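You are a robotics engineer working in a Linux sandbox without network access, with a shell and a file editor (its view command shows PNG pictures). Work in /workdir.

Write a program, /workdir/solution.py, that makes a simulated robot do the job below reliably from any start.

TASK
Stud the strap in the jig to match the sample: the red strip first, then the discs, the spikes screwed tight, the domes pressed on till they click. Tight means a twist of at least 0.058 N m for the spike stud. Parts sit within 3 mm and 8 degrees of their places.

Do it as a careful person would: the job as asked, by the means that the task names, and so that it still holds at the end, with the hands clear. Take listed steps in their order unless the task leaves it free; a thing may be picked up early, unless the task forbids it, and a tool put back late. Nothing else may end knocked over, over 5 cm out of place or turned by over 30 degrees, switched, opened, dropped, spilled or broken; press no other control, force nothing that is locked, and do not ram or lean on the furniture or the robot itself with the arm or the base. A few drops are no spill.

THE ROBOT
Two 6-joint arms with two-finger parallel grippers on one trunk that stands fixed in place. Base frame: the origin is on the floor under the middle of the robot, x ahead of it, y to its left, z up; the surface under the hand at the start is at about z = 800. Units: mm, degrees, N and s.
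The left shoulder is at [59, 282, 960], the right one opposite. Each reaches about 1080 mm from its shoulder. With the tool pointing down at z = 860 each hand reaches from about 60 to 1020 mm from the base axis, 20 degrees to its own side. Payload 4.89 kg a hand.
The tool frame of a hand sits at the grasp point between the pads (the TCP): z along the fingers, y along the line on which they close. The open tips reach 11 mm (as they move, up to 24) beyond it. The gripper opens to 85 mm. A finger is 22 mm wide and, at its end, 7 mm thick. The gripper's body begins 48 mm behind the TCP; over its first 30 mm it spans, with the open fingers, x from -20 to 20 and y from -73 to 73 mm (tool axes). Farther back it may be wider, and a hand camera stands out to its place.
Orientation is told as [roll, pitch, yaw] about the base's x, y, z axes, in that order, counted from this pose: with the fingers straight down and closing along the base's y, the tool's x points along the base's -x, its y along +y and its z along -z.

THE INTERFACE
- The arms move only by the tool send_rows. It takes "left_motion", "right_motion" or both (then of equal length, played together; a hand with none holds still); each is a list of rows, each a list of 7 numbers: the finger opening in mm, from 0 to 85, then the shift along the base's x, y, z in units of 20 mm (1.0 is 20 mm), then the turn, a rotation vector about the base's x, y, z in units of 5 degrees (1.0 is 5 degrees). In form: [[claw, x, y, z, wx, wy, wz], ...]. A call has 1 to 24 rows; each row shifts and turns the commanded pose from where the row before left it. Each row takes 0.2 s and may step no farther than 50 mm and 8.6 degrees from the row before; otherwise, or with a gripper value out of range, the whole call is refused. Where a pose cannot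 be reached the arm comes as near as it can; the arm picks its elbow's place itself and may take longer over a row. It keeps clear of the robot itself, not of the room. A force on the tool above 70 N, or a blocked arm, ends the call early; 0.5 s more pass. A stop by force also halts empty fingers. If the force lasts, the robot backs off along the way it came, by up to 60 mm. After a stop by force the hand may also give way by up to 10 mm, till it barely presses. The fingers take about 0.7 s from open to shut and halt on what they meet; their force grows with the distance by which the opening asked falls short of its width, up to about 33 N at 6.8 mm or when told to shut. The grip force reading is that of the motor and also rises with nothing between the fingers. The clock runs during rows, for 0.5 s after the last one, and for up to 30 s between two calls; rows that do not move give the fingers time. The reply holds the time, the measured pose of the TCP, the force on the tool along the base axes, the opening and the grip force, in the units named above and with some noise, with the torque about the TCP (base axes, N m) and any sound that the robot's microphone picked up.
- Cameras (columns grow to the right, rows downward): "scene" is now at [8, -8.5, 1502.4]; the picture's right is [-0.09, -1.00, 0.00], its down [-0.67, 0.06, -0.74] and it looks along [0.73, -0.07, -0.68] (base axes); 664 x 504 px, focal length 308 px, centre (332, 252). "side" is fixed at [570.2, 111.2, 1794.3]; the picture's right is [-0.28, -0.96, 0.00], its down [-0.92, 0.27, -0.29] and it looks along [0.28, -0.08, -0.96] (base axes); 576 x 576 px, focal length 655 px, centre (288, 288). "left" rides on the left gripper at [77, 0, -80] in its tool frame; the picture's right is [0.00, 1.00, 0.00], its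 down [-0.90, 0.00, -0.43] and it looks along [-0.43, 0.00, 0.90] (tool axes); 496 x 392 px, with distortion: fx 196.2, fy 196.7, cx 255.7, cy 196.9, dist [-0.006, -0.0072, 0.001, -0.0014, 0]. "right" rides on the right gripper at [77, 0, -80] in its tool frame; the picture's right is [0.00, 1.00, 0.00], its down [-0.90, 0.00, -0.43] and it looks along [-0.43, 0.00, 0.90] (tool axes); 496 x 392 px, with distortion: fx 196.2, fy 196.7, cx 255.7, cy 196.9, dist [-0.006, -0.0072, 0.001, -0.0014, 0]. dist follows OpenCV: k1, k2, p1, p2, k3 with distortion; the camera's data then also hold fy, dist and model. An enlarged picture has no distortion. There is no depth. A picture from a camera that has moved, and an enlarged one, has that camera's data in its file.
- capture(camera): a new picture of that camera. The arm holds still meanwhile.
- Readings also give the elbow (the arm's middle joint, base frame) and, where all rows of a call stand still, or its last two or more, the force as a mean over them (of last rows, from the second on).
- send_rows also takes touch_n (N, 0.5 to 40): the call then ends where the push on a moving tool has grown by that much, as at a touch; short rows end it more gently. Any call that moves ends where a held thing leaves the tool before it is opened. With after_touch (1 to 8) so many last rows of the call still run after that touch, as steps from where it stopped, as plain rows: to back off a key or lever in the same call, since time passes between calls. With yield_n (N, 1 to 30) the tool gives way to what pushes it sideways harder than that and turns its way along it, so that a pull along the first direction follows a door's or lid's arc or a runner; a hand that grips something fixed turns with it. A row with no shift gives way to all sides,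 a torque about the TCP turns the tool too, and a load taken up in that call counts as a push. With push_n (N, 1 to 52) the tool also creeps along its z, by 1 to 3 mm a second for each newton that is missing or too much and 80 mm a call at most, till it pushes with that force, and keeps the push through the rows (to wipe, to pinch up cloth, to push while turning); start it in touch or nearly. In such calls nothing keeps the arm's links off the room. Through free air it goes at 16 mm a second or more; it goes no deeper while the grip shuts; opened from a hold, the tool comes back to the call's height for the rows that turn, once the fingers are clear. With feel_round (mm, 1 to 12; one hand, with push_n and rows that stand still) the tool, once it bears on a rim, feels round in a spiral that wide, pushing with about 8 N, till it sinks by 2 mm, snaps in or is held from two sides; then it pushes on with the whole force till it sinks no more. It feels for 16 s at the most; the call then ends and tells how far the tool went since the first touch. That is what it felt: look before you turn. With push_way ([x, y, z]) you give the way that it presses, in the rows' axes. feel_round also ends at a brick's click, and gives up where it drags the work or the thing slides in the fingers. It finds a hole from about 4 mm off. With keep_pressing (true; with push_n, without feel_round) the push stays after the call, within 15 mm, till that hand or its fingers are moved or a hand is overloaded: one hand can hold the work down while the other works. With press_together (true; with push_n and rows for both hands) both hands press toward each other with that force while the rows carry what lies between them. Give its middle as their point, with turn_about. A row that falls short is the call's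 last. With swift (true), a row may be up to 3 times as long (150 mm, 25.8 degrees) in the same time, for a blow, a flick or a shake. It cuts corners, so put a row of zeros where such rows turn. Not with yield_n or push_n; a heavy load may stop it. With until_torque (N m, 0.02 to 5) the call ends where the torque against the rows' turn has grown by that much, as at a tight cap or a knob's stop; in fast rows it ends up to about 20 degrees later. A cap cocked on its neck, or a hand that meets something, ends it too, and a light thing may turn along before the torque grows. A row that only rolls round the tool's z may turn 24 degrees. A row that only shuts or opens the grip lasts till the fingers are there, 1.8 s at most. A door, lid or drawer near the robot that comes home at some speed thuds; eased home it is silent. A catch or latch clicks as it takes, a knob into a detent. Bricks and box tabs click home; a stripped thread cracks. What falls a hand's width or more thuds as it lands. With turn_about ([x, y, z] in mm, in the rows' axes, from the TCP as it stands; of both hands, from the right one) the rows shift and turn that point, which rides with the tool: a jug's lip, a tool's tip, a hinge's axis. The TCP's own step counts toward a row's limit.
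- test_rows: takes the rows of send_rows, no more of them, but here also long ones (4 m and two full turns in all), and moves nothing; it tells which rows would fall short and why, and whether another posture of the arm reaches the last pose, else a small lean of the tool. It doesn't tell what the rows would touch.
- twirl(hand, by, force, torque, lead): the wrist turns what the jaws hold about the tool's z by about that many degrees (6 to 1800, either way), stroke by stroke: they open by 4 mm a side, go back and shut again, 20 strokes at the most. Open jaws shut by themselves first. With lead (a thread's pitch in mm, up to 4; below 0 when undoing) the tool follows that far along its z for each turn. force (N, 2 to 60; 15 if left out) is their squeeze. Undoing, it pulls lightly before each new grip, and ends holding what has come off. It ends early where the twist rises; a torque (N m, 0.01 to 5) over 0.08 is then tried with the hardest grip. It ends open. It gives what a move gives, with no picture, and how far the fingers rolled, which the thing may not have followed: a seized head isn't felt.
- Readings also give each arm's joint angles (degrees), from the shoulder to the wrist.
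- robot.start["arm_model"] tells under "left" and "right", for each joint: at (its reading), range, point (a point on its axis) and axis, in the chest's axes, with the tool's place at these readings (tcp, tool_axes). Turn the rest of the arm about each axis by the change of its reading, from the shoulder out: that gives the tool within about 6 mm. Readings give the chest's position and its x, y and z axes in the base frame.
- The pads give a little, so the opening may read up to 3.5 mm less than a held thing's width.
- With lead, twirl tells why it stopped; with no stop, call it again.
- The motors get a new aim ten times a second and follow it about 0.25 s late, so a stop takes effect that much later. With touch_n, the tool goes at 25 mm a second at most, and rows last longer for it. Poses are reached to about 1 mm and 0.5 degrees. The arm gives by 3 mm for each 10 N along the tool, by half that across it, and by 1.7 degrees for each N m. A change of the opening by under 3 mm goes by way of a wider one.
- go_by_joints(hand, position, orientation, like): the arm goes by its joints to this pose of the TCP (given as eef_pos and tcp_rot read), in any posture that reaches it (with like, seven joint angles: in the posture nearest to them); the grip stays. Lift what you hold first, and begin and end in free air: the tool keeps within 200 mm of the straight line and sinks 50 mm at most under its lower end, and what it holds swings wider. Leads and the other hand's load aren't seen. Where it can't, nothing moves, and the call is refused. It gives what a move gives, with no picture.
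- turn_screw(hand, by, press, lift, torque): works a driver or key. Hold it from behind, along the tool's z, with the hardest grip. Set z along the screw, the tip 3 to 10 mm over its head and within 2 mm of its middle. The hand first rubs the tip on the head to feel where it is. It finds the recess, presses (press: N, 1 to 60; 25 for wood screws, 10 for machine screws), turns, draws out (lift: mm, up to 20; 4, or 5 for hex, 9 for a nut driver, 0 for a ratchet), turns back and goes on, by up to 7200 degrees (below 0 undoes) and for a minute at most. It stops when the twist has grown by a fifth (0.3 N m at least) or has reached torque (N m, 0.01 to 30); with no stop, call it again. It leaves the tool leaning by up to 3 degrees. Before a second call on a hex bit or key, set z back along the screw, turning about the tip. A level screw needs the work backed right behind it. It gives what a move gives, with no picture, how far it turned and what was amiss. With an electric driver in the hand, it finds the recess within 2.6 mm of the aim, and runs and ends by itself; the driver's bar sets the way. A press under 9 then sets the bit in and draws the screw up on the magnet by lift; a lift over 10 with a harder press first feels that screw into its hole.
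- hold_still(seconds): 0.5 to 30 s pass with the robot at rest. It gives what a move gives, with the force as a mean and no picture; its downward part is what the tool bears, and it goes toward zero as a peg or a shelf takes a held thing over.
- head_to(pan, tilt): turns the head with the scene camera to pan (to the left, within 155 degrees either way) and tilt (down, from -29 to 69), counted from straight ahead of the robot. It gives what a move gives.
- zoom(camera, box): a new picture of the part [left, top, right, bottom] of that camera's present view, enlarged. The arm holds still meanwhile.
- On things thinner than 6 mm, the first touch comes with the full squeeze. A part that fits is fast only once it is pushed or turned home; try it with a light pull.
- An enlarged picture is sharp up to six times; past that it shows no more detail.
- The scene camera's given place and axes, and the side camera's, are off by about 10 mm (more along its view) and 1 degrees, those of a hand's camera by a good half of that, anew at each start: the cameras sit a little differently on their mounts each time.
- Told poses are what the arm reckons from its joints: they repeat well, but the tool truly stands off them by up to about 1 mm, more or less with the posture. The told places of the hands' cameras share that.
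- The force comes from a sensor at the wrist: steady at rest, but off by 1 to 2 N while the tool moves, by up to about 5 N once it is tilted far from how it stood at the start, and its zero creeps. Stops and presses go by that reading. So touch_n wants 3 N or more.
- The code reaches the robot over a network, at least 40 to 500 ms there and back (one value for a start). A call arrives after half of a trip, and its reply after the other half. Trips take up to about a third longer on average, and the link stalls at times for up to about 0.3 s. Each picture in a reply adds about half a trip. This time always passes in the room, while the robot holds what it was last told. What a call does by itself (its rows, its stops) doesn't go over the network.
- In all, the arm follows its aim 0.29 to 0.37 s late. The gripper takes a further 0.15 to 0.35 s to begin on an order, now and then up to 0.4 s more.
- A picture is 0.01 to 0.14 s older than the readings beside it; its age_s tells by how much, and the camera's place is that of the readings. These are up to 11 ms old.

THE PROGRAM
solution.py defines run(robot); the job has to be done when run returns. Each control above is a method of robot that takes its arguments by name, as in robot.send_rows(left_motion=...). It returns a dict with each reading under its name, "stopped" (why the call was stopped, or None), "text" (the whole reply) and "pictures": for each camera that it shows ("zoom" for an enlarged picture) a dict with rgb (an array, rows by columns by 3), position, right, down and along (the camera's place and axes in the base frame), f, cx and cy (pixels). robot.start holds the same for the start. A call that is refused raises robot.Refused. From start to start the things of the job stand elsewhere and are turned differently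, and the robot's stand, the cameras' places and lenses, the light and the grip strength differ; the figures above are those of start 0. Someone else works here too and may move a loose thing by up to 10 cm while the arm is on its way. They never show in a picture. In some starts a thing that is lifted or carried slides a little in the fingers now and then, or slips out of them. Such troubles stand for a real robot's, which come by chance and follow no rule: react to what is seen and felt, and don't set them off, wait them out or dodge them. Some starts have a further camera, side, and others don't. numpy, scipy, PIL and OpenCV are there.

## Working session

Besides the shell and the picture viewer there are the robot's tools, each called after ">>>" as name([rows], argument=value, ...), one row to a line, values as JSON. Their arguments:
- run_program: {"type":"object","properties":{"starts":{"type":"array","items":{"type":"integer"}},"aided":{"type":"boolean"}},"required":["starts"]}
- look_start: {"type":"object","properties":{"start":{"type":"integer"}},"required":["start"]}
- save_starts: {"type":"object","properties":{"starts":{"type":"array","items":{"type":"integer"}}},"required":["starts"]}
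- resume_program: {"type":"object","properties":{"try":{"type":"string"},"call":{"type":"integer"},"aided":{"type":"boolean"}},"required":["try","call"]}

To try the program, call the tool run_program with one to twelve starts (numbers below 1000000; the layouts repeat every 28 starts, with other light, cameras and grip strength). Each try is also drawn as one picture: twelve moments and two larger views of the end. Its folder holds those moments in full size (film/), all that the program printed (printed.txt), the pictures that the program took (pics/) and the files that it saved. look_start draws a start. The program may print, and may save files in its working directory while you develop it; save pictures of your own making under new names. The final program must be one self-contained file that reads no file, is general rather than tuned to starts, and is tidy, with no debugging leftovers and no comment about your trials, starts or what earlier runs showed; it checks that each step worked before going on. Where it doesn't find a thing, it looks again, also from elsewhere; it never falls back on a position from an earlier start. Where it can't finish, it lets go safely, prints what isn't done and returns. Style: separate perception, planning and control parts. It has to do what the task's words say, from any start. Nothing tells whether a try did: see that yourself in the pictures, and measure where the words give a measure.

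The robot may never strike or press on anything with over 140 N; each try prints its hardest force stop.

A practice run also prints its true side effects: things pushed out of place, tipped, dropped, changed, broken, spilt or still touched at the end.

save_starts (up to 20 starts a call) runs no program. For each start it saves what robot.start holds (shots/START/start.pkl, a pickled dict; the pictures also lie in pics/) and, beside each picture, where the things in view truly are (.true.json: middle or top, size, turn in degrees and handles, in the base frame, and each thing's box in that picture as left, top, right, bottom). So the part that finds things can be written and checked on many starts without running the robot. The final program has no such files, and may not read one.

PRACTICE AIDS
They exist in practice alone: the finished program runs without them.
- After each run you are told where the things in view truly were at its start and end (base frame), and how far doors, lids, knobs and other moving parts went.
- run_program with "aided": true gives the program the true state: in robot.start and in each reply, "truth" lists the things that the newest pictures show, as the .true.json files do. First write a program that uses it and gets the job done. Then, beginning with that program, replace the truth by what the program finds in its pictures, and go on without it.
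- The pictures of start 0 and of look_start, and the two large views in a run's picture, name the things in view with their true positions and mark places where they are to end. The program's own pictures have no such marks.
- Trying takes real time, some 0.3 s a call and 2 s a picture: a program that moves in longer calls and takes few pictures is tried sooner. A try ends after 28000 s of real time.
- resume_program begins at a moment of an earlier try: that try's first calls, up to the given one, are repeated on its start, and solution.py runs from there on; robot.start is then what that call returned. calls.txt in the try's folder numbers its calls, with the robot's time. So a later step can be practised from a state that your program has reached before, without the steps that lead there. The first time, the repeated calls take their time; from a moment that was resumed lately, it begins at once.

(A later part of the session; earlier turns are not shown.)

```bash
cd /workdir && cat src/e_control.py; cat t34.py
```

```text
# ---------------------------------------------------------------- control

MAX_ROWS = 24
ROLL_STEP = 23.0
STROKE = 165.0          # the hand screws from minus this to plus this
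FULL_SQUEEZE_AT = 7.0   # the fingers squeeze hardest when asked to close this much beyond a part
FIRM_SQUEEZE = 28.0     # N; it tightens a spike well, and slips before the thread can come to harm
PROOF_TWIST = 1.2 * TIGHT_TWIST


class Link:
    """The robot, and its latest readings."""

    def __init__(self, robot):
        self.robot = robot
        self.readings = robot.start
        self.clicked = False

    def call(self, control, **arguments):
        try:
            return getattr(self.robot, control)(**arguments)
        except self.robot.Refused as refusal:
            raise Setback(f"{control} was refused: {refusal}") from refusal

    def send(self, side, rows, **options):
        """Play rows on one arm; tells whether they were stopped early."""
        for first in range(0, len(rows), MAX_ROWS):
            motion = [[float(value) for value in row] for row in rows[first:first + MAX_ROWS]]
            self.readings = self.call("send_rows", **{side + "_motion": motion}, **options)
            self.clicked |= any(sound in str(self.readings.get("heard")) for sound in ("click", "snap"))
            if self.readings["stopped"]:
                return True
        return False

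    def look_around(self, pan, tilt):
        self.readings = self.call("head_to", pan=pan, tilt=tilt)
        return Picture(self.call("capture", camera="scene")["pictures"]["scene"])


class Hand:
    """One arm with its gripper and camera."""

    def __init__(self, link, side):
        self.link, self.side = link, side
        self.arm = Arm(link.robot.start, side)
        self.claw = min(self.opening, WIDE_OPEN)
        self.grip = None
        self.height_error = 0.0
        self.view = link.robot.start["pictures"][side]
        self.mount = self.pose.inverse() @ Picture(self.view).camera
        self.mount_error = Pose(np.zeros(3))

    def _read(self, name):
        return np.array(self.link.readings[f"{self.side}_{name}"], float)

    @property
    def pose(self):
        axes = Rotation.from_euler("xyz", self._read("tcp_rot"), degrees=True).as_matrix() @ TOOL_DOWN
        return Pose(self._read("eef_pos") - UP * self.height_error, axes)

    @property
    def opening(self):
        return float(self._read("grip_width"))

    @property
    def squeeze(self):
        return float(self._read("grip_force"))

    @property
    def holding(self):
        return self.grip is not None and -3.0 < self.opening - self.grip.width < 2.0

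    @property
    def held(self):
        """The pose of the part in the hand."""
        return self.pose @ self.grip.pose

    def _row(self, shift=(0, 0, 0), rotation=(0, 0, 0)):
        return [self.claw, *np.divide(shift, 20.0), *np.divide(rotation, 5.0)]

    def _send(self, rows, **options):
        return self.link.send(self.side, rows, **options)

    def move(self, *corners):
        """Go through free air, pausing at each corner."""
        rows, here = [], self.pose
        for corner in corners:
            for pose in waypoints(self.arm, here, corner):
                rows.append(self._row(pose.origin - here.origin, turn_between(here.axes, pose.axes)))
                here = pose
            rows.append(self._row())
        if self._send(rows):
            raise Setback(f"the {self.side} hand was stopped on its way")
        if np.linalg.norm(self.pose.origin - here.origin) > 8.0:
            raise Setback(f"the {self.side} hand did not arrive")

    def settle(self, goal):
        """Take out what is left of a move's error, in the arm's smallest steps."""
        for _ in range(4):
            shift, rotation = goal.origin - self.pose.origin, turn_between(self.pose.axes, goal.axes)
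            if np.abs(shift[:2]).max() <= 0.6 and abs(shift[2]) <= 0.8 and np.abs(rotation).max() <= 0.4:
                return
            self._send([self._row(np.clip(np.rint(shift), -9, 9), np.clip(np.rint(rotation * 2) / 2, -3, 3)), self._row()])

    def rise(self, distance):
        count = int(np.ceil(abs(distance) / 5.0))
        self._send([self._row(UP * distance / count)] * count)

    def feel(self, distance, step=1.2, force=3.5, way=UP):
        """Go one way, or back for a distance below zero, until something is felt; tells whether it was."""
        count = int(np.ceil(abs(distance) / step))
        return self._send([self._row(way * distance / count)] * count + [self._row()], touch_n=force)

    def lower_to(self, goal, beyond=0.0):
        """Go down to a pose, the last of the way slowly; tells whether something was felt."""
        near = goal.shifted(UP * 4.0)
        shift, rotation = near.origin - self.pose.origin, turn_between(self.pose.axes, near.axes)
        count = int(np.ceil(np.linalg.norm(shift) / 4.0))
        if shift[2] < -2.0 and self._send([self._row(shift / count, rotation / count)] * count + [self._row()], touch_n=4.0):
            return True
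        self.settle(near)
        return self.feel(goal.origin[2] - beyond - self.pose.origin[2])

    def press_till_click(self):
        """Push down, ever harder; tells whether a click has been heard."""
        for force in (9.0, 16.0):
            if not self.link.clicked:
                self.feel(-6.0, step=0.8, force=force)
        return self.link.clicked

    def tug(self):
        """Pull lightly at what is held; tells whether it is fast."""
        level = self.pose.origin[2]
        self.rise(1.0)
        fast = self.feel(5.0, step=0.8, force=3.0)
        if fast:
            self._send([self._row(UP * (level - self.pose.origin[2]))])
        return fast

    def set_claw(self, opening):
        self.claw = opening
        self._send([self._row()])

    def let_go(self):
        """Open a little and draw the fingers off upward."""
        self.set_claw(min(max(self.opening, self.grip.width if self.grip else 0.0) + RELEASE_ROOM, WIDE_OPEN))
        self.grip = None
        self.rise(10.0)

    def roll(self, degrees, step=ROLL_STEP, rest=0, **options):
        """Turn about the fingers' own axis; tells whether that was stopped early."""
        count = max(int(np.ceil(abs(degrees) / step)), 1)
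        return self._send([self._row(rotation=self.pose.z * degrees / count)] * count + [self._row()] * rest, **options)

    def roll_to(self, angle, **options):
        return self.roll(angle - self.arm.roll(self.pose), **options)

    def stroke(self):
        """One turn of the wrist with a light grip, which slips once the spike is snug."""
        self.set_claw(SPIKE.width - 4.5)
        self.roll_to(STROKE, until_torque=1.5 * PROOF_TWIST)

    def go_back(self, tool):
        """Let the spike go and take the wrist back for the next stroke."""
        self.set_claw(SPIKE.width + RELEASE_ROOM)
        self.roll_to(-STROKE)
        self.settle(self.arm.with_roll(tool, self.arm.roll(self.pose)))

    def tighten(self, strength):
        """Turn with a firm grip, first slowly and then on until it slips; tells whether the proof twist was felt."""
        self.set_claw(max(SPIKE.width - FULL_SQUEEZE_AT * FIRM_SQUEEZE / strength, 0.0))
        self._send([self._row()] * 2)
        proven = self.roll(48.0, step=2.0, until_torque=PROOF_TWIST)
        self.roll_to(0.0)
        return proven

    def look(self, point, width):
        """An enlarged picture of about that width around a point."""
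        x, y, depth = (self.pose @ self.mount @ self.mount_error).to_local(point)
        size, focal = np.array(self.view["rgb"].shape[1::-1]), self.view["f"]
        half = (size / 2 - 1) * np.clip(focal * width / max(depth, 1.0) / size[0], 1 / 6, 1.0)
        centre = np.array([self.view["cx"], self.view["cy"]]) + np.array([x, y]) * focal / max(depth, 1.0)
        centre = np.clip(centre, half, size - half)
        reply = self.link.call("zoom", camera=self.side, box=[float(edge) for edge in (*(centre - half), *(centre + half))])
        return Picture(reply["pictures"]["zoom"], self.mount_error, self.height_error)

from t21 import *
import multiprocessing as mp
def one(a):
    s,seed=a;rng=np.random.default_rng(seed);arms,b,seats,fix=scene(s);strip=[seats[0]]
    g=Terrain(b,strip+fix)
    while True:
        kind=rng.choice(['spike','dome','flip'],p=[.5,.35,.15])
        sh={'spike':SPIKE,'dome':DOME,'flip':DISC}[kind];tilt={'spike':rng.choice([90,107]),'dome':rng.choice([90,90,180]),'flip':180}[kind]
        xy=np.array([rng.uniform(-400,320),rng.uniform(-170,170),0]);p=b.to_world(xy);p[2]=g.height(p)
        part=Part(sh,sh.resting(p,upright(rng.uniform(0,360),tilt)),colour='teal' if sh is DISC else '')
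        H=g.height(part.hull)
        if (H-part.hull[:,2]).max()<0.1 and p[2]-b.origin[2]<7.5 and np.ptp(H)<3.1: break
    t=time.time();pl=Planner(arms,b,part,fix+strip+[part]);S=[x for x in seats if x.shape is part.shape]
    m=pl.preparing_move(arms,S)
    return s,kind,xy[:2].round(),round(p[2]-b.origin[2]),tilt,round(bearing(part.pose.z@b.axes)),'%.1fs'%(time.time()-t),show(m,b)
if __name__=='__main__':
    with mp.Pool(2) as P: R=P.map(one,[(s,100*s+k) for s in (5,9,11) for k in range(70)],1)
    for r in R:
        if r[1]=='flip' and r[0]==5 or r[-1][:4] in('None','PUSH'): print(*r)
    print(len(R),sum(r[-1]=='None' for r in R),sum(r[-1][:4]=='PUSH' for r in R))
```

```bash
cd /workdir && cat src/f_job.py
```

```text
# ---------------------------------------------------------------- the job

CLEAR_SIGHT = 0.2       # the least agreement of a part that is seen from close by
CLEAR_STRIP = 0.38      # and of the strip, whose long edges fit many things
LIKELY_SIGHT = 0.24     # of a part that is worth a closer look at once
FAINT_SIGHT = 0.17      # and of one that is worth it when nothing better turns up
TILE = 114.0
PARK_HEIGHT = 280.0
MOST_TRIES = 14         # to fill one seat
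MOST_SEARCHES = 4       # in a row that find nothing
MOST_TIME = 9000.0


class Scout:
    """Moves the hands' cameras about, and keeps what is known of the workplace."""

    def __init__(self, robot):
        self.link = Link(robot)
        self.hands = [Hand(self.link, side) for side in ("left", "right")]
        self.arms = [hand.arm for hand in self.hands]
        self.hand = None    # the one over the board; the other is parked
        self.board = None
        self.sample, self.posts, self.seats, self.loose = [], [], [], []

    # -- what stands where

    def standing(self):
        return self.sample + self.posts + [seat for seat in self.seats if seat.filled] + self.loose

    def open_seats(self, shape, colour=None):
        return [seat for seat in self.seats if seat.shape is shape and not seat.filled and colour in (None, seat.colour)]

    def missing(self, shapes):
        wanted = Counter((seat.shape, seat.colour) for seat in self.seats if seat.shape in shapes and not seat.filled)
        return bool(wanted - Counter((part.shape, part.colour) for part in self.loose))

    def usable(self, shape):
        return [part for part in self.loose if part.shape is shape and self.open_seats(shape, part.colour)]

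    def on_jig(self, part):
        return bool((np.abs(self.board.to_local(part.hull)[:, :2]) < (125, 22)).all(1).any())

    def on_sample(self, places):
        return (np.abs(self.board.to_local(places) - SAMPLE)[..., :2] < (135, 24)).all(-1)

    def ground(self):
        """The heights of whatever a loose part may lie on."""
        return Terrain(self.board, [seat for seat in self.seats if seat.filled and seat.shape not in STUDS]).height

    # -- getting about

    def park(self, hand):
        outside = np.sign(hand.arm.base[1])
        place = flat(hand.arm.base) + 470 * direction(25 * outside) + UP * (TABLE_HEIGHT + PARK_HEIGHT)
        climb = max(place[2] - 100 - hand.pose.origin[2], 0.0)
        hand.move(hand.pose.shifted(UP * climb), Pose(place, tool_axes(25 * outside)))

    def use(self, arm):
        hand = self.hands[self.arms.index(arm)]
        if self.hand not in (None, hand):
            self.park(self.hand)
        self.hand = hand
        return hand

    def use_handiest(self, point):
        """Work on with the hand that gets over a point most easily, if any does."""
        def ease(arm):
            reach = min(arm.slack(Pose(point + UP * 60, TOOL_DOWN)), 0.0)
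            return reach - abs(point[1] - arm.base[1]) / 4 + 60 * (arm is self.hand.arm)

        arms = [arm for arm in self.arms if viewing_pose(arm, point, 50.0) and viewing_pose(arm, point, 135.0)]
        return self.use(max(arms, key=ease)) if arms else None

    def _bulk(self):
        """The opening and the load with which the hand needs room."""
        grip = self.hand.grip
        return (grip.width, grip.surface) if grip else (max(self.hand.claw, self.hand.opening), None)

    def travel(self, goal):
        terrain = Terrain(self.board, self.standing(), margin=8)
        self.hand.move(*route(self.hand.arm, terrain, self.hand.pose, goal, *self._bulk()))

    def open_wide(self):
        """Open the empty fingers, once they are above everything near."""
        hand = self.hand
        if hand.grip is None and hand.claw < WIDE_OPEN:
            lack = 4.0 - Terrain(self.board, self.standing(), margin=30).clearance(hand.pose, hand.claw)
            if lack > 0:
                hand.move(hand.pose.shifted(UP * lack))
            hand.claw = WIDE_OPEN

    def views(self, targets, width, height, rolls=(-50.0, 0.0, 50.0)):
        """Pictures of some points from several sides, as the hand rolls above them."""
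        hand, centre = self.hand, np.mean(targets, axis=0)
        tool = viewing_pose(hand.arm, centre, height)
        if tool is None:
            raise Setback("a place is too far away to look at")
        self.open_wide()
        rolls = sorted(rolls, reverse=hand.arm.roll(hand.pose) > 0)
        terrain = Terrain(self.board, self.standing(), margin=8)
        lift = max(7.0 - terrain.clearance(hand.arm.with_roll(tool, roll), *self._bulk())
                   for roll in np.linspace(rolls[0], rolls[-1], 7))
        self.travel(hand.arm.with_roll(tool, rolls[0]).shifted(UP * max(lift, 0.0)))
        pictures = []
        for roll in rolls:
            if pictures and hand.roll_to(roll, rest=1):
                raise Setback("the hand was stopped while it looked")
            pictures += [hand.look(target, width) for target in targets]
        return pictures

    # -- getting to know the workplace

    def prepare(self):
        for hand in self.hands:
            self.park(hand)
        self.find_board()
        for hand in sorted(self.hands, key=lambda hand: gap(hand.arm.base, self.board.to_world(DISC_RESTS[0]))):
            self.use(hand.arm)
            persist(self.calibrate)
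            if not self.seats:
                persist(self.read_sample)
                self.search((DISC,), self.board.to_world(DISC_AREA), 1)
        self.search(STUDS, self.board.to_world(STUD_AREA), 9)

    def find_board(self):
        for pan, tilt in ((0, 43), (25, 43), (-25, 43), (0, 55)):
            centre = np.array([700.0, 0.0, TABLE_HEIGHT + BOARD_THICKNESS])
            pose, score = match_plan(BOARD_PLAN, self.link.look_around(pan, tilt), centre, 400, 8, np.arange(0, 360, 6))
            if score > 0.45:
                self.board = pose
                return
        raise Setback("the board is nowhere to be seen")

    def overview(self, attempt):
        """One picture of the whole jig, another one for each attempt."""
        return self.views([self.board.origin], 900, 170 + 25 * attempt, rolls=(15.0 * attempt * (-1) ** attempt,))[0]

    def calibrate(self, attempt):
        """Find out how the hand's camera sits on its mount, by the look of the posts and the feel of the strap."""
        hand, yaws = self.hand, bearing(self.board.axes[:, 0]) + np.arange(-6, 7)
        strap = match_plan(JIG_PLAN, self.overview(attempt), self.board.origin + UP * STRAP_TOP, 60, 3, yaws)[0]
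        if not self.seats:
            self.move_board(strap.shifted(-UP * STRAP_TOP))
        pictures, spread = [], 50.0 - 10 * attempt
        for along in (-51, 51):
            first, second, third = self.views([strap.to_world([along, 0, 6])], 150, 70, (-spread, 0.0, spread))
            pictures += [second, first, third]
        sightings, strap = track_posts(pictures, strap)
        spots = strap.to_world(np.outer([-1.5, 1.5], X_AXIS) * PITCH)
        felt = self.touch(min(spots, key=lambda spot: gap(spot, hand.arm.base)), strap.axes[:, 1])
        hand.mount_error, strap, _ = fit_mount(sightings, Pose(flat(strap.origin) + UP * felt, strap.axes))
        if self.seats:
            hand.height_error = felt - STRAP_TOP - self.board.origin[2]
        else:
            self.move_board(centre_on_posts(pictures, strap).shifted(-UP * STRAP_TOP))

    def touch(self, spot, across):
        """Touch a spot between two posts with the shut fingers, their broad side across the row; gives its height."""
        hand = self.hand
        heading = bearing(across * np.copysign(1.0, across @ (spot - hand.arm.base)))
        tool = hand.arm.stretched(Pose(spot + UP * (fingertip(0.0) + 5), tool_axes(heading)))
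        if tool is None:
            raise Setback("the strap is out of reach")
        hand.claw = 0.0
        self.travel(tool.shifted(UP * 30))
        touched = hand.lower_to(tool, beyond=20.0)
        felt = lowest_corner(hand.pose, 0.0)
        hand.rise(25.0)
        if not touched or abs(felt - spot[2]) > 8.0:
            raise Setback("the strap was not felt where it was expected")
        return felt

    def read_sample(self, attempt):
        """See what belongs on each post."""
        targets = self.board.to_world(SAMPLE + np.outer([-80, 0, 80], X_AXIS) + UP * 15)
        pictures = self.views(targets, 125, 85, (-35.0 - 12 * attempt, 35.0 - 12 * attempt))
        strip = find_near(STRIP, self.board @ Pose(SAMPLE + UP * STRAP_TOP), pictures, 9, (3, 3, 2, 0.5, 0.5, 1), (-1, 0, 1))
        rows = [read_post(strip.pose @ Pose(X_AXIS * offset + UP * STRIP.height), pictures) for offset in POST_OFFSETS]
        if strip.score < 0.1 or any(row[-1].score < 0.15 for row in rows):
            raise Setback("the sample could not be made out")
        strap = self.board @ Pose(UP * STRAP_TOP)
        self.sample, self.seats = sum(rows, []), [Seat(STRIP, strap, stub=POST_LENGTH[SPIKE])]
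        for offset, row in zip(POST_OFFSETS, rows):
            length, level = POST_LENGTH[row[-1].shape], STRIP.height
            self.posts.append(Part(posts([length]), strap @ Pose(X_AXIS * offset)))
            for part in row:
                self.seats.append(Seat(part.shape, strap @ Pose(X_AXIS * offset + UP * level), colour=part.colour, stub=length - level))
                level += part.shape.height

    def move_board(self, pose):
        """Take the board, and all that is fixed to it, to be at another pose."""
        change, self.board = pose @ self.board.inverse(), pose
        for part in self.sample + self.posts + self.seats:
            part.pose = change @ part.pose

    def locate(self, seat):
        """Move the seats to where this one's posts are now seen; tells whether they could be made out."""
        if seat.shape is STRIP:
            row = posts([post.shape.height for post in self.posts], POST_OFFSETS)
            pictures = self.views(seat.pose.to_world([[-68, 0, 6], [68, 0, 6]]), 120, 70, (-45.0, 0.0, 45.0))
            seen = find_near(row, seat.pose, pictures, 7, (2, 2, 3, 0.05, 0.3, 1), (-1.4, -0.7, 0, 0.7, 1.4))
            board = Pose(flat(seen.pose.origin) + UP * self.board.origin[2], upright(bearing(seen.pose.axes[:, 0])))
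        else:
            pictures = self.views([seat.pose.origin + UP * seat.stub / 2], 55, seat.stub / 2 + (65 if self.hand.grip else 50))
            seen = find_near(posts([seat.stub]), seat.pose, pictures, 5, (1.5, 1.5, 1.5, 0.01, 0.01, 0.01))
            board = self.board.shifted(flat(seen.pose.origin - seat.pose.origin))
        if seen.score > CLEAR_SIGHT:
            self.move_board(board)
        return seen.score > CLEAR_SIGHT

    # -- finding loose parts

    def search(self, shapes, around, most, attempt=0):
        """Look for what is missing, in ever wider circles, and at last at whatever faintly seemed to be it."""
        places = self.board.to_local(around) * [1, 1, 0] + grid(5 * TILE, TILE) + (attempt % 2) * TILE / 2 * (X_AXIS + Y_AXIS)
        places = self.board.to_world(places[(np.abs(places[:, :2] - (-60, 0)) < (470, 290)).all(1)])
        rolls, doubts = np.array([-50.0, 0.0, 50.0]) + 25 * (0, 1, -1)[attempt % 3], []
        for tile in sorted(places, key=lambda place: gap(place, around))[:most]:
            if self.missing(shapes) and self.use_handiest(tile):
                pictures = self.views([tile + UP * 5], 175, 130, rolls)
                square = tile, TILE / 2 + 3, self.ground()
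                sightings = search_parts(shapes, pictures, *square, 10)
                if SPIKE in shapes:
                    sightings = apart(sightings + search_tips(pictures, *square), 10)
                doubts += [seen for seen in sightings if FAINT_SIGHT < seen.score <= LIKELY_SIGHT]
                self.follow_up([seen for seen in sightings if seen.score > LIKELY_SIGHT], shapes)
        self.follow_up(doubts, shapes)

    def follow_up(self, sightings, shapes):
        for seen in sorted(filter(self.is_new, sightings), key=lambda seen: -seen.score)[:25]:
            if self.missing(shapes) and self.is_new(seen) and self.use_handiest(seen.middle):
                self.note(seen)

    def search_strip(self, attempt):
        self.use_handiest(self.board.origin)
        seen = spot_strip(self.overview(attempt % 4), self.board.origin + UP * REST_HEIGHT, 330, self.on_sample)
        if self.use_handiest(seen.middle):
            self.note(seen)

    def is_new(self, seen):
        alike = STUDS if seen.shape in STUDS else (seen.shape,)
        return all(gap(seen.middle, known.middle) > 11 for known in self.standing() if known.shape in alike)

    def note(self, guess):
        """Look closely at where a part seems to be; gives the loose part that is there, if any, and keeps it in mind."""
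        self.loose.append(guess)
        try:
            seen = self.see_strip(guess) if guess.shape is STRIP else self.see_small_part(guess)
        finally:
            self.loose.remove(guess)
        if seen is None or not self.is_new(seen) or self.on_sample(seen.middle) and seen.shape is STRIP:
            return None
        for seat in self.open_seats(seen.shape, seen.colour):
            if seen.shape not in STUDS and sits_on(seen, seat):
                seat.filled = True
                return None
        self.loose.append(seen)
        return seen

    def see_strip(self, guess, rolls=(-45.0, 0.0, 45.0)):
        pictures = self.views(guess.pose.to_world([[-62, 0, 3], [62, 0, 3]]), 150, 80, rolls)
        seen = fit_strip(guess.pose, pictures)
        return seen if seen.score > CLEAR_STRIP and ends_show(seen, pictures) else None

    def see_small_part(self, guess):
        pictures, ground = self.views([guess.middle], 60, 55), self.ground()
        sightings = search_parts(STUDS if guess.shape in STUDS else (DISC,), pictures, guess.middle, 12, ground, 2)
        for seen in sightings:
            seen.colour = disc_colour(seen.pose, pictures) if seen.shape is DISC else ""
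        sightings = [seen for seen in sightings if seen.score > CLEAR_SIGHT and seen.colour != "red"]
        if not sightings:
            return None
        seen = min(sightings, key=lambda seen: gap(seen.middle, guess.middle) - 30 * seen.score)
        if seen.shape is DISC and not seen.propped and not seen.lying:
            seen.pose = Pose(seen.middle - UP * DISC.height / 2)
        afloat = seen.shape.lowest(seen.pose) - ground(seen.middle)
        if abs(afloat) < 3.0 and not seen.propped:
            seen.pose = seen.pose.shifted(UP * (np.clip(afloat, 0.0, 1.0) - afloat))
        return seen


def sits_on(part, seat):
    offset = part.pose.origin - seat.pose.origin
    if part.shape is STRIP and (part.pose.tilt > 1.2 or offset[2] > 1.0 or abs(part.pose.axes[:, 0] @ seat.pose.axes[:, 0]) < 0.99):
        return False
    return np.hypot(*offset[:2]) < 3.0 and abs(offset[2]) < 1.8 and part.pose.tilt < 7.0


def persist(step, attempts=3):
    """Do a step, and again in another way if it does not work out."""
    for attempt in range(attempts):
        try:
            return step(attempt)
        except Setback as setback:
            print(f"setback: {setback}")
            if attempt == attempts - 1:
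                raise


class Job(Scout):
    """Mounts the parts in their order."""

    def __init__(self, robot):
        super().__init__(robot)
        self.losses = {}        # for each shape, where one last went missing
        self.just_lost = False
        self.searches = 0
        self.faults = []

    def mount_all(self, shape):
        while self.open_seats(shape):
            self.mount_one(shape)

    def mount_one(self, shape):
        count, self.searches = len(self.open_seats(shape)), 0
        for tries in range(MOST_TRIES):
            if self.searches > MOST_SEARCHES or self.link.readings["t"] > MOST_TIME:
                break
            try:
                self.find(shape)
                if len(self.open_seats(shape)) == count:
                    self.advance(shape, whim=max(tries - 2, 0) / 2)
            except Setback as setback:
                print(f"setback: {setback}")
                self.recover()
            if len(self.open_seats(shape)) < count:
                return
        raise Setback(f"a {shape.name} could not be mounted")

    def lose(self, shape, place):
        self.losses[shape], self.just_lost = place, True

    def find(self, shape):
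        """Look for a part that has just gone missing, and search widely if there is none to go on with."""
        shapes, home = (STUDS, STUD_AREA) if shape in STUDS else ((shape,), DISC_AREA)
        around = self.losses.get(shape, self.board.to_world(home))
        if self.just_lost and shape is not STRIP:
            self.just_lost = False
            self.search(shapes, around, 9)
        if self.open_seats(shape) and not self.usable(shape):
            self.searches += 1
            if shape is STRIP:
                self.search_strip(self.searches - 1)
            else:
                self.search(shapes, around, 50, self.searches)

    def advance(self, shape, whim):
        """Bring one part to its seat, or a step nearer to it."""
        part, move = self.choose(shape, whim)
        hand = self.use(move.arm)
        if move.seat:
            self.locate(move.seat)
        self.loose.remove(part)
        self.searches, place, part = 0, part.middle, self.note(part)
        if part not in self.usable(shape):
            self.lose(shape, place)
            raise Setback(f"a {shape.name} is no longer where it was")
        planner, seats = self.planner(part, whim), self.open_seats(shape, part.colour)
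        move = planner.direct_move([hand.arm], [move.seat]) if move.seat in seats else None
        if move is None and not planner.direct_move(self.arms, seats):
            move = planner.preparing_move([hand.arm], seats)
        if isinstance(move, Push):
            self.push(part, move)
        elif move is not None:
            self.take(part, move.pick)
            if move.seat:
                self.fit(move)
            else:
                self.put_down(move)

    def planner(self, part, whim=0.0):
        return Planner(self.arms, self.board, part, self.standing(), whim)

    def choose(self, shape, whim):
        """The part that is best moved next, and its move. What lies on the jig goes first."""
        parts = self.usable(shape)
        for group in (list(filter(self.on_jig, parts)), parts):
            planners = [self.planner(part, whim) for part in group]
            for plan in (Planner.direct_move, Planner.preparing_move):
                options = [(planner.part, plan(planner, self.arms, self.open_seats(shape, planner.part.colour))) for planner in planners]
                options = [(part, move) for part, move in options if move]
                if options:
                    return min(options, key=lambda option: option[1].cost + 0.7 * (option[1].arm is not self.hand.arm))
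        self.loose = [part for part in self.loose if part not in parts]
        raise Setback(f"there is no {shape.name} that a hand can get at")

    def push(self, part, push):
        hand = self.hand
        hand.claw = 0.0
        self.travel(push.tool.shifted(UP * 30))
        if hand.lower_to(push.tool):
            hand.rise(1.5)
        hand.feel(PUSH_LENGTH, step=2.0, way=push.way)
        part.pose = part.pose.shifted(push.way * max((hand.pose.origin - push.tool.origin) @ push.way - 7.0, 0.0))
        hand.feel(-4.0, step=2.0, way=push.way)
        hand.rise(30.0)

    def take(self, part, pick):
        hand = self.hand
        hand.claw = pick.grip.width + APPROACH_ROOM
        self.travel(pick.tool.shifted(UP * (part.hull[:, 2].max() + 7 - lowest_corner(pick.tool, hand.claw))))
        if hand.lower_to(pick.tool) and hand.pose.origin[2] > pick.tool.origin[2] + 2.0:
            raise Setback(f"the fingers met something above the {part.shape.name}")
        hand.settle(Pose(flat(pick.tool.origin) + UP * hand.pose.origin[2], pick.tool.axes))
        hand.grip = Grip.closing_on(part, hand.pose)
        hand.set_claw(0.0)
        if not hand.holding or hand.feel(8.0, step=2.0, force=6.0) or not hand.holding:
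            hand.let_go()
            raise Setback(f"the {part.shape.name} did not come up with the fingers")
        self.loose.remove(part)

    def check_load(self):
        if not self.hand.holding:
            raise Setback(f"the {self.hand.grip.shape.name} slipped out")

    def put_down(self, move):
        hand, grip = self.hand, self.hand.grip
        tool = grip.tool_on(move.spot + UP * move.drop, move.heading, move.tilt)
        self.travel(tool.shifted(UP * 12))
        self.check_load()
        hand.lower_to(tool, beyond=0.0 if move.drop else 6.0)
        tilt = move.tilt if grip.shape in STUDS and abs(move.tilt) > 30 else 0.0
        self.loose.append(Part(grip.shape, grip.shape.resting(move.spot, upright(move.heading, -tilt)), colour=grip.colour))
        hand.let_go()

    def fit(self, move):
        """Put the held part over its post and make it fast."""
        hand, seat = self.hand, move.seat
        for attempt in range(2):
            if attempt and seat.shape is not STRIP:
                self.locate(seat)
            tool = self.tool_at(seat, move.heading)
            self.travel(tool.shifted(UP * (seat.stub + 4.0)))
            self.check_load()
            hand.settle(tool.shifted(UP * (seat.stub + 3.0)))
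            self.link.clicked = False
            hand.feel(tool.origin[2] - 2.0 - hand.pose.origin[2])
            self.check_load()
            if self.make_fast(seat, tool):
                break
            hand.rise(seat.stub + 4.0 - (hand.pose.origin[2] - tool.origin[2]))
        else:
            raise Setback(f"the {seat.shape.name} would not go on its post")
        hand.let_go()
        seat.filled = True
        self.inspect(seat)

    def tool_at(self, seat, heading):
        """The tool pose at which the held part is home on its seat."""
        hand, foot = self.hand, seat.pose.origin
        if seat.shape is SPIKE:
            axes = hand.arm.with_roll(screwing_pose(hand.arm, foot), -STROKE).axes
            return Pose(foot - axes @ hand.grip.pose.origin, axes)
        if seat.shape is STRIP:
            heading = bearing(seat.pose.axes[:, 0] * np.sign(direction(heading) @ seat.pose.axes[:, 0]))
        return hand.grip.tool_for(foot, heading)

    def make_fast(self, seat, tool):
        """Tells whether the part has gone over its post and, if it is a stud, is now fast on it."""
        hand = self.hand
        proud = hand.pose.origin[2] - tool.origin[2]
        if seat.shape is SPIKE:
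            return self.screw(seat, tool)
        if seat.shape is DOME:
            return self.link.clicked or proud < seat.stub - 1.8 and hand.press_till_click()
        return proud < min(max(hand.grip.fall(), 0.0) + 3.0, seat.stub - 3.0)

    def screw(self, seat, tool):
        """Tells whether the thread has taken; if so, the spike is run down and tightened."""
        hand, strength = self.hand, self.hand.squeeze
        hand.rise(-0.7)
        hand.stroke()
        if not hand.tug():
            hand.set_claw(0.0)
            return False
        axis = Pose(seat.pose.origin - tool.z * hand.grip.pose.origin[2], tool.axes)
        travel, advance = seat.stub - THREAD_ENTRY, THREAD_PITCH * STROKE / 180
        for stroke in range(1, int(travel / advance) + 9):
            hand.go_back(axis.shifted(UP * max(travel - advance * stroke, 0.5)))
            if advance * stroke < travel:
                hand.stroke()
            elif hand.tighten(strength):
                print(f"a spike is tight: it stood up to {PROOF_TWIST:.3f} N m")
                return True
        self.faults.append("tightening a spike")
        return True

    def inspect(self, seat):
        """Make sure by sight that a part sits on its seat."""
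        shape = seat.shape
        for rolls in ((-40.0, 40.0), (-70.0, 0.0, 70.0)):
            if shape is STRIP:
                pictures = self.views(seat.pose.to_world([[-62, 0, 3], [62, 0, 3]]), 150, 80, rolls)
            else:
                pictures = self.views([seat.middle], 60, 55, rolls)
            seen = find_near(shape, seat.pose, pictures, 4, (2, 2, 3, 4, 4, 2), heights=(0, 2, 4))
            there = seen.score > CLEAR_SIGHT and (shape is not STRIP or ends_show(seen, pictures))
            if there and sits_on(seen, seat):
                return
            if there and shape is STRIP and len(rolls) == 2:
                for along in (-1.5, 1.5):
                    self.touch(seat.pose.to_world([along * PITCH, 0, STRIP.height]), seat.pose.axes[:, 1])
        if shape in STUDS:
            self.faults.append(f"a {shape.name} that is fast but not seen to sit well")
            return
        seat.filled = False
        self.lose(shape, seat.middle)
        raise Setback(f"the {shape.name} does not sit on its seat")

    def recover(self):
        """Free the hand after a setback."""
        hand = self.hand
        for _ in range(2):
            try:
                if hand.holding and not hand.feel(10.0, step=2.5, force=6.0):
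                    part = Part(hand.grip.shape, hand.held)
                    move = self.planner(part).laying_aside(Pick(hand.arm, hand.pose, hand.grip, 0.0))
                    if move:
                        return self.put_down(move)
            except Setback as setback:
                print(f"setback: {setback}")
        if hand.grip:
            self.lose(hand.grip.shape, hand.held.origin)
        if hand.claw < WIDE_OPEN:
            hand.let_go()


def run(robot):
    job = Job(robot)
    try:
        job.prepare()
        for shape in (STRIP, DISC, SPIKE, DOME):
            job.mount_all(shape)
    except Setback as setback:
        print(f"gave up: {setback}")
    undone = [seat.shape.name for seat in job.seats if not seat.filled] if job.seats else ["the whole job"]
    undone += job.faults
    print("not done: " + ", ".join(undone) if undone else "the strap is studded like the sample")
    try:
        if job.hand:
            job.park(job.hand)
    except Setback as setback:
        print(f"setback: {setback}")
```

```bash
cd /workdir && cat src/c_percep.py
```

```text
# ---------------------------------------------------------------- perception

CLEAR_POST = 0.25       # the least agreement of a bare post


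class Picture:
    """A picture without distortion, and where its camera was."""

    def __init__(self, data, mount_error=Pose(np.zeros(3)), height_error=0.0):
        self.rgb = np.ascontiguousarray(data["rgb"][..., :3])
        self.focal = float(data["f"])
        self.centre = np.array([data["cx"], data["cy"]]) - 0.5
        axes = Rotation.from_matrix(np.column_stack([data["right"], data["down"], data["along"]]))
        self.told = Pose(np.array(data["position"], float) - UP * height_error, axes.as_matrix())
        self.camera = self.told @ mount_error
        self._edge_fields = {}

    def project(self, points):
        local = self.camera.to_local(points)
        return local[..., :2] / np.maximum(local[..., 2:], 1.0) * self.focal + self.centre

    def rays(self, pixels):
        slopes = (pixels - self.centre) / self.focal
        rays = np.concatenate([slopes, np.ones_like(slopes[..., :1])], -1) @ self.camera.axes.T
        return rays / np.linalg.norm(rays, axis=-1, keepdims=True)

    def scale(self, point):
        """Pixels for each mm at a point."""
        return self.focal / max(self.camera.to_local(point)[2], 1.0)

    def contains(self, pixels, margin=0):
        size = np.array(self.rgb.shape[1::-1])
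        return np.all((pixels >= margin) & (pixels <= size - 1 - margin), axis=-1)

    def sample(self, pixels, image=None):
        pixels = np.asarray(pixels, np.float32)
        return cv2.remap(self.smooth if image is None else image, pixels[..., 0], pixels[..., 1],
                         cv2.INTER_LINEAR, borderMode=cv2.BORDER_REPLICATE)

    @cached_property
    def smooth(self):
        return cv2.GaussianBlur(self.rgb.astype(np.float32), (0, 0), 0.8)

    def edge_field(self, spread=0.0):
        """Crisp edges as complex numbers: twice their normal's angle, nearly whatever their contrast."""
        spread = round(spread * 2) / 2
        if spread not in self._edge_fields:
            if spread:
                sharp = self.edge_field()
                blurred = cv2.GaussianBlur(np.dstack([sharp.real, sharp.imag]), (0, 0), spread)
                edges = (blurred[..., 0] + 1j * blurred[..., 1]) * np.hypot(1.0, spread / 1.5)
            else:
                gradient = cv2.Scharr(self.smooth, -1, 1, 0) / 32 + 1j * cv2.Scharr(self.smooth, -1, 0, 1) / 32
                energy = (np.abs(gradient) ** 2).sum(-1)
                edges = (gradient ** 2).sum(-1) / (energy + 2 * cv2.GaussianBlur(energy, (0, 0), 3.5) + 0.3)
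            self._edge_fields[spread] = edges.astype(np.complex64)
        return self._edge_fields[spread]

    @cached_property
    def glints(self):
        """How much each pixel, or one next to it, is a small white spot."""
        light = cv2.GaussianBlur(np.log(self.rgb.min(-1).astype(np.float32) + 20), (0, 0), 1.0)
        xx, yy, xy = (cv2.Sobel(light, -1, *order) for order in ((2, 0), (0, 2), (1, 1)))
        return cv2.dilate(-(xx + yy) / 2 - np.hypot((xx - yy) / 2, xy), np.ones((3, 3), np.uint8))


def resample_loop(points, pixels, step):
    """Evenly spaced points of a closed curve, with their normals in the picture."""
    points, pixels = np.vstack([points, points[:1]]), np.vstack([pixels, pixels[:1]])
    sides = np.diff(pixels, axis=0)
    lengths = np.hypot(*sides.T) + 1e-9
    ends = np.cumsum(lengths)
    count = max(int(ends[-1] / step), 6)
    along = (np.arange(count) + 0.5) * ends[-1] / count
    side = np.searchsorted(ends, along)
    back = ((ends[side] - along) / lengths[side])[:, None]
    return points[side + 1] * (1 - back) + points[side] * back, sides[side, ::-1] * [1, -1] / lengths[side, None]


def outline(shape, pose, picture, step):
    """Points on the edges that a shape shows in a picture (about step mm apart), and their normals."""
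    step *= picture.scale(pose.origin)
    loops = []
    for piece in shape.pieces or (shape.hull,):
        points = pose.to_world(piece)
        pixels = picture.project(points)
        order = cv2.convexHull(pixels.astype(np.float32), returnPoints=False)[:, 0]
        loops.append(resample_loop(points[order], pixels[order], step))
    sight = unit(pose.to_local(picture.camera.origin))
    for centre, radius, side in shape.rims:
        if side * sight[2] > 0.3:
            rim = pose.to_world(centre + ring(radius, 0.0, 24))
            loops.append(resample_loop(rim, picture.project(rim), step / 2))
    return tuple(np.vstack(part) for part in zip(*loops))


def edge_weights(normals):
    """What an edge field is multiplied with to tell how well it agrees with these normals."""
    return ((normals[:, 0] - 1j * normals[:, 1]) ** 2).astype(np.complex64)


def agreement(shape, pose, pictures):
    """For each picture, how much of the outline lies on edges: about 0 by chance, 0.5 at best."""
    scores = []
    for picture in pictures:
        points, normals = outline(shape, pose, picture, 0.7)
        pixels = picture.project(points)
        keep = picture.contains(pixels, 2)
        if keep.sum() < 0.25 * len(keep):
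            scores.append(0.0)
            continue
        columns, rows = np.rint(pixels[keep]).astype(int).T
        scores.append(float((picture.edge_field(0.5)[rows, columns] * edge_weights(normals[keep])).real.mean()))
    return np.array(scores)


def agreement_map(shape, pose, pictures, shifts, spread):
    """The mean agreement for many small shifts of one pose, tolerant by spread mm."""
    total = np.zeros(len(shifts))
    middle = shape.middle(pose)
    for picture in pictures:
        points, normals = outline(shape, pose, picture, 2.2 * spread)
        edges = picture.edge_field(spread * picture.scale(middle))
        offsets = np.rint(picture.project(points) - picture.project(middle)).astype(np.int32)
        centres = np.rint(picture.project(middle + shifts)).astype(np.int32)
        columns, rows = (centres[:, None, k] + offsets[:, k] for k in (0, 1))
        inside = (columns >= 0) & (columns < edges.shape[1]) & (rows >= 0) & (rows < edges.shape[0])
        values = edges.take(rows * edges.shape[1] + columns, mode="clip") * inside
        total += (values @ edge_weights(normals)).real / max(len(points), 1)
    return total / len(pictures)


def nearest_edges(picture, pixels, normals, reach):
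    """How far along each normal the nearest clear edge lies (pixels), and how clear it is."""
    steps = np.arange(-np.ceil(reach) - 1.5, np.ceil(reach) + 1.6, 0.5)
    line = pixels[:, None] + steps[None, :, None] * normals[:, None]
    tangents = (normals[:, ::-1] * [1, -1])[:, None]
    profile = sum(picture.sample(line + k * tangents) for k in (-1.2, 0.0, 1.2)) / 3
    slope = np.linalg.norm(profile[:, 2:] - profile[:, :-2], axis=-1)
    before, here, after, offsets = slope[:, :-2], slope[:, 1:-1], slope[:, 2:], steps[2:-2]
    merit = np.sqrt(here) * ((here >= before) & (here > after)) * np.exp(-(offsets / reach) ** 2)
    best = np.arange(len(pixels)), merit.argmax(1)
    fraction = (before[best] - after[best]) / np.minimum(2 * (before[best] + after[best] - 2 * here[best]), -1e-6)
    clarity = (merit[best] > 0) * here[best] / (here[best] + 3.0)
    return offsets[best[1]] + 0.5 * np.clip(fraction, -0.5, 0.5), clarity


def fit_outline(shape, pose, pictures, freedom, reaches=(1.2, 0.9, 0.7, 0.5, 0.4, 0.3)):
    """Move a pose until its outline lies on the pictures' edges.

    freedom tells how far it may well be off: three shifts (mm) and three turns (degrees).
    """
    stiffness = np.diag(1.0 / np.maximum(freedom, 1e-3) ** 2)
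    moved = np.zeros(6)
    for reach in reaches:
        pivot = shape.middle(pose)
        normal_matrix, pull = stiffness.copy(), -stiffness @ moved
        for picture in pictures:
            scale = picture.scale(pivot)
            points, normals = outline(shape, pose, picture, max(0.5, 1.5 / scale))
            pixels = picture.project(points)
            offsets, clarity = nearest_edges(picture, pixels, normals, max(reach * scale, 1.5))
            clarity = clarity * picture.contains(pixels, 4)
            by_shift = np.column_stack([((picture.project(points + 0.1 * axis) - pixels) * normals).sum(1)
                                        for axis in np.eye(3)]) / (0.1 * scale)
            slopes = np.hstack([by_shift, np.radians(np.cross(points - pivot, by_shift))])
            offsets = offsets / scale
            weights = clarity / (1 + (offsets / (0.5 * reach)) ** 2) / 0.3 ** 2
            normal_matrix += slopes.T @ (slopes * weights[:, None])
            pull += slopes.T @ (weights * offsets)
        step = np.linalg.solve(normal_matrix, pull)
        moved += step
        pose = pose.turned(turn_by(step[3:]), pivot).shifted(step[:3])
    return pose


def grid(half, step, heights=(0.0,)):
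    """Shifts that cover a square."""
    line = np.arange(-half, half + 1e-6, step)
    return np.array(list(itertools.product(line, line, heights)))


def rest_axes(shape):
    return [upright(360.0 * k / count, tilt) for tilt, count in REST_POSES[shape] for k in range(count)]


def refine_part(shape, pose, pictures):
    pose = fit_outline(shape, pose, pictures, (2, 2, 1, 8, 8, 15), (1.6, 1.3, 1.0, 0.8, 0.6, 0.5, 0.4, 0.3))
    return Part(shape, pose, float(agreement(shape, pose, pictures).mean()))


def apart(sightings, distance):
    """The best sightings, no two of them closer than the distance."""
    kept = []
    for sighting in sorted(sightings, key=lambda s: -s.score):
        if all(gap(sighting.middle, other.middle) > distance for other in kept):
            kept.append(sighting)
    return kept


def search_parts(shapes, pictures, centre, half, ground, most):
    """Parts that rest in a square, likeliest first; ground gives the height under points."""
    tiles = int(np.ceil(half / 24))
    reach = half / tiles
    guesses = []
    for offset in grid(half - reach, 2 * reach):
        places = centre + offset + grid(reach, 1.0)
        places[:, 2] = ground(places)
        anchor = np.append((centre + offset)[:2], places[:, 2].mean())
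        for shape in shapes:
            for axes in rest_axes(shape):
                pose = shape.resting(anchor, axes)
                scores = agreement_map(shape, pose, pictures, places - anchor, 0.7)
                for _ in range(2):
                    best = scores.argmax()
                    guesses.append(Part(shape, pose.shifted(places[best] - anchor), scores[best]))
                    scores[np.linalg.norm(places - places[best], axis=1) < 10] = -1
    refined = []
    for spot in apart(guesses, 9)[:most]:
        for shape in shapes:
            rivals = [g for g in guesses if g.shape is shape and gap(g.middle, spot.middle) <= 9]
            rivals.sort(key=lambda g: -g.score)
            refined += [refine_part(shape, rival.pose, pictures) for rival in rivals[:3]]
    return apart(refined, 10)


def search_tips(pictures, centre, half, ground):
    """Upright spikes in a square. They mirror what is around them, but their tips glint in every picture."""
    feet = (centre + grid(half, 0.5)).reshape(-1, int(4 * half) + 1, 3)
    feet[..., 2] = ground(feet)
    views = [(picture, picture.project(feet + UP * SPIKE.height)) for picture in pictures]
    inside = np.array([picture.contains(pixels) for picture, pixels in views])
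    glints = np.where(inside, [picture.sample(pixels, picture.glints) for picture, pixels in views], np.inf).min(0)
    glints[inside.sum(0) < 2] = 0.0
    spikes = apart([Part(SPIKE, Pose(foot), glint) for foot, glint in zip(feet[glints > 0.13], glints[glints > 0.13])], 10)
    for spike in spikes:
        spike.score = 0.5 * spike.score + refine_part(SPIKE, spike.pose, pictures).score
    return spikes


def likeliest(shape, poses, pictures, half, heights):
    """The best of some poses, each shifted all over a square, and how far apart the shifts were."""
    spread = max(half / 12, 0.4)
    shifts = grid(half, spread, heights)
    scores = np.array([agreement_map(shape, pose, pictures, shifts, spread) for pose in poses])
    best, shift = np.unravel_index(scores.argmax(), scores.shape)
    return poses[best].shifted(shifts[shift]), spread


def yawed(pose, angles):
    return [pose.turned(turn(UP, angle), pose.origin) for angle in angles]


def find_near(shape, pose, pictures, half, freedom, yaws=(0.0,), heights=(0.0,)):
    """The shape where it is found within a square around a pose."""
    pose, spread = likeliest(shape, yawed(pose, yaws), pictures, half, heights)
    pose = fit_outline(shape, pose, pictures, freedom, np.geomspace(3 * spread, 0.3, 7))
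    return Part(shape, pose, float(agreement(shape, pose, pictures).mean()))


def redness(colours):
    return np.log((colours[..., 0] + 10.0) / (colours[..., 1] + 10.0))


def ends_show(strip, pictures):
    """Whether the red stops at both ends of the strip, which it does not if the pose is one hole off."""
    def red_at(x):
        points = strip.pose.to_world(box([x], np.linspace(-9, 9, 5), [STRIP.height]))
        seen = [(picture, picture.project(points)[None]) for picture in pictures]
        values = [np.median(redness(picture.sample(pixels))) for picture, pixels in seen if picture.contains(pixels).all()]
        return np.median(values) if values else np.nan

    return all(red_at(114.0 * end) - red_at(126.0 * end) > 0.12 for end in (-1, 1))


def fit_strip(pose, pictures):
    """The strip near a pose, level or propped up along one side."""
    sightings = []
    for roll in (0, 12, -12, 24, -24, 36, -36):
        rolled = Pose(pose.origin, upright(bearing(pose.axes[:, 0])) @ turn(X_AXIS, roll))
        rough = likeliest(STRIP, yawed(rolled, np.arange(-2.4, 2.5, 0.8)), pictures, 15, np.arange(-16, 13, 4))[0]
        sightings.append(find_near(STRIP, rough, pictures, 6, (2, 2, 3, 4, 4, 1), (-0.4, 0, 0.4), (-4, -2, 0, 2, 4)))
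        if sightings[-1].score > 0.48:
            break
    return max(sightings, key=lambda strip: strip.score)


def colour_at(points, pictures):
    """The name of the commonest colour at some points."""
    colours = np.vstack([picture.sample(picture.project(points)[None])[0] for picture in pictures])
    hue, saturation, _ = cv2.cvtColor(colours[None] / 255, cv2.COLOR_RGB2HSV)[0].T
    distances = np.abs((hue[:, None] - list(HUES.values()) + 180) % 360 - 180)
    return list(HUES)[np.bincount(distances.argmin(1), saturation, len(HUES)).argmax()]


def disc_colour(pose, pictures):
    return colour_at(pose.to_world(ring(8.6, DISC.height)), pictures)


def read_post(foot, pictures):
    """The parts that the sample has at one post, from its strip upward."""
    pictures = [picture for picture in pictures if picture.contains(picture.project(foot.origin), 14 * picture.scale(foot.origin))]
    if not pictures:
        raise Setback("the sample was not wholly in view")
    colour, parts = disc_colour(foot, pictures), []
    if colour != "red":
        parts.append(Part(DISC, foot, colour=colour))
        foot = foot.shifted(UP * DISC.height)
    studs = [find_near(shape, foot, pictures, 4, (1, 1, 1, 1, 1, 1)) for shape in STUDS]
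    return parts + [max(studs, key=lambda stud: stud.score)]


def plan_view(picture, centre, half, cell):
    """A picture redrawn as seen from above on a level square, and which cells it covers."""
    line = np.arange(-half, half + 1e-6, cell)
    places = centre + np.dstack([*np.meshgrid(line, line), np.zeros((len(line),) * 2)])
    pixels = picture.project(places)
    blur = max(0.4 * cell * picture.scale(centre), 0.4)
    view = picture.sample(pixels, cv2.GaussianBlur(picture.rgb.astype(np.float32), (0, 0), blur))
    return view, picture.contains(pixels), places


def match_plan(patches, picture, centre, half, cell, headings):
    """Where a plan of coloured patches lies on the level of the centre: its pose and how well it fits."""
    size = np.array(patches[0][2:4])
    view, covered, places = plan_view(picture, centre, half + np.hypot(*size) / 2, cell)
    view[~covered] = np.median(view[covered], axis=0)
    line = np.arange(-np.hypot(*size) // (2 * cell) + 1, np.hypot(*size) // (2 * cell)) * cell
    best = (-1.0, None)
    for heading in headings:
        local = np.dstack(np.meshgrid(line, line)) @ upright(heading)[:2, :2]
        plan, inside = np.zeros((len(line), len(line), 3), np.float32), (np.abs(local) <= size / 2).all(-1)
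        for x, y, length, width, colour in patches:
            plan[(np.abs(local - (x, y)) <= (length / 2, width / 2)).all(-1)] = colour
        scores = np.nan_to_num(cv2.matchTemplate(view, plan, cv2.TM_CCOEFF_NORMED, mask=inside.astype(np.float32)), posinf=0)
        _, score, _, (column, row) = cv2.minMaxLoc(scores)
        if score > best[0]:
            best = score, Pose(places[row + len(line) // 2, column + len(line) // 2], upright(heading))
    return best[1], best[0]


def spot_strip(picture, centre, half, ignore):
    """Where on the level of the centre a bar of the strip's size is reddest against its surroundings."""
    cell = 3.0
    view, covered, places = plan_view(picture, centre, half, cell)
    red, covered = redness(view), covered & ~ignore(places)
    red[~covered] = np.median(red[covered])
    line, best = np.arange(-46, 47) * cell, (-np.inf, None)
    for heading in np.arange(0.0, 180.0, 1.5):
        local = np.abs(np.dstack(np.meshgrid(line, line)) @ upright(heading)[:2, :2])
        inside, bordered = (np.clip((size - local) / cell + 0.5, 0, 1).prod(-1) for size in ((120, 15), (132, 24)))
        border = bordered - inside
        _, score, _, (column, row) = cv2.minMaxLoc(cv2.filter2D(red, -1, inside / inside.sum() - border / border.sum()))
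        if score > best[0]:
            best = score, Pose(places[row, column], upright(heading))
    return Part(STRIP, best[1], best[0])


def see_post(picture, foot):
    """The bare post, long or short, that fits best near a foot, or None if that is not in the picture."""
    if not picture.contains(picture.project(foot.origin + UP * 5), 7 * picture.scale(foot.origin)):
        return None
    return max((find_near(posts([length]), foot, [picture], 2.4, (1, 1, 0.01, 0.01, 0.01, 0.01)) for length in POST_LENGTH.values()),
               key=lambda post: post.score)


def sight_posts(picture, strap):
    """The bare posts that a picture shows near the strap's pose: their middles on the strap, and their pixels."""
    row = posts([np.mean(list(POST_LENGTH.values()))] * len(POST_OFFSETS), POST_OFFSETS)
    sight = picture.rays(np.array(picture.rgb.shape[1::-1]) / 2)
    guesses = [find_near(row, strap.shifted(sight * depth), [picture], 14, (3, 3, 3, 0.05, 0.5, 1), (-1.5, 0, 1.5))
               for depth in range(-15, 16, 5)]
    strap, sightings = max(guesses, key=lambda guess: guess.score).pose, []
    for offset in POST_OFFSETS:
        seen = see_post(picture, strap @ Pose(X_AXIS * offset))
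        if seen and seen.score > CLEAR_POST:
            sightings.append((picture, np.array([offset, 0.0, seen.shape.height / 2]), picture.project(seen.middle)))
    return sightings


def centre_on_posts(pictures, strap):
    """The strap's pose, moved by whole pitches so that the row ends where the posts do."""
    def evidence(offset):
        sightings = filter(None, (see_post(picture, strap @ Pose(X_AXIS * offset)) for picture in pictures))
        scores = [seen.score - CLEAR_POST for seen in sightings]
        return np.mean(scores) if scores else 0.0

    fits = np.convolve([evidence(PITCH * k) for k in range(-4, 5)], np.ones(len(POST_OFFSETS)), "valid")
    return strap @ Pose(X_AXIS * PITCH * (fits.argmax() - 1))


def fit_mount(sightings, strap):
    """How the camera sits off its told place, where on its level the strap is, and by how far each sighting misses."""
    doubts = np.array([5, 5, 8, 0.6, 0.6, 0.6, 20, 20, 3])

    def misses(values):
        error = Pose(values[:3], turn_by(values[3:6]))
        moved = Pose(strap.origin + flat(values[6:8]), upright(bearing(strap.axes[:, 0]) + values[8]))
        offsets = []
        for picture, middle, pixel in sightings:
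            picture.camera = picture.told @ error
            offsets.append((picture.project(moved.to_world(middle)) - pixel) / picture.scale(moved.to_world(middle)))
        return error, moved, np.reshape(offsets, (-1, 2))

    best = least_squares(lambda values: np.append(misses(values)[2] / 0.15, values / doubts), np.zeros(9),
                         loss="soft_l1", x_scale=doubts)
    error, moved, offsets = misses(best.x)
    return error, moved, np.linalg.norm(offsets, axis=1)


def track_posts(pictures, strap):
    """Sightings of the posts by a camera that sits off its told place; each picture helps to read the next."""
    error, sightings = Pose(np.zeros(3)), []
    for picture in pictures:
        picture.camera = picture.told @ error
        sightings += sight_posts(picture, strap)
        error, strap, misses = fit_mount(sightings, strap)
    sightings = [sighting for sighting, miss in zip(sightings, misses) if miss < 0.6]
    if len(sightings) < 2 * len(pictures) or len({id(sighting[0]) for sighting in sightings}) < len(pictures) - 1:
        raise Setback("too few posts were made out to calibrate a camera by")
    return sightings, strap
```

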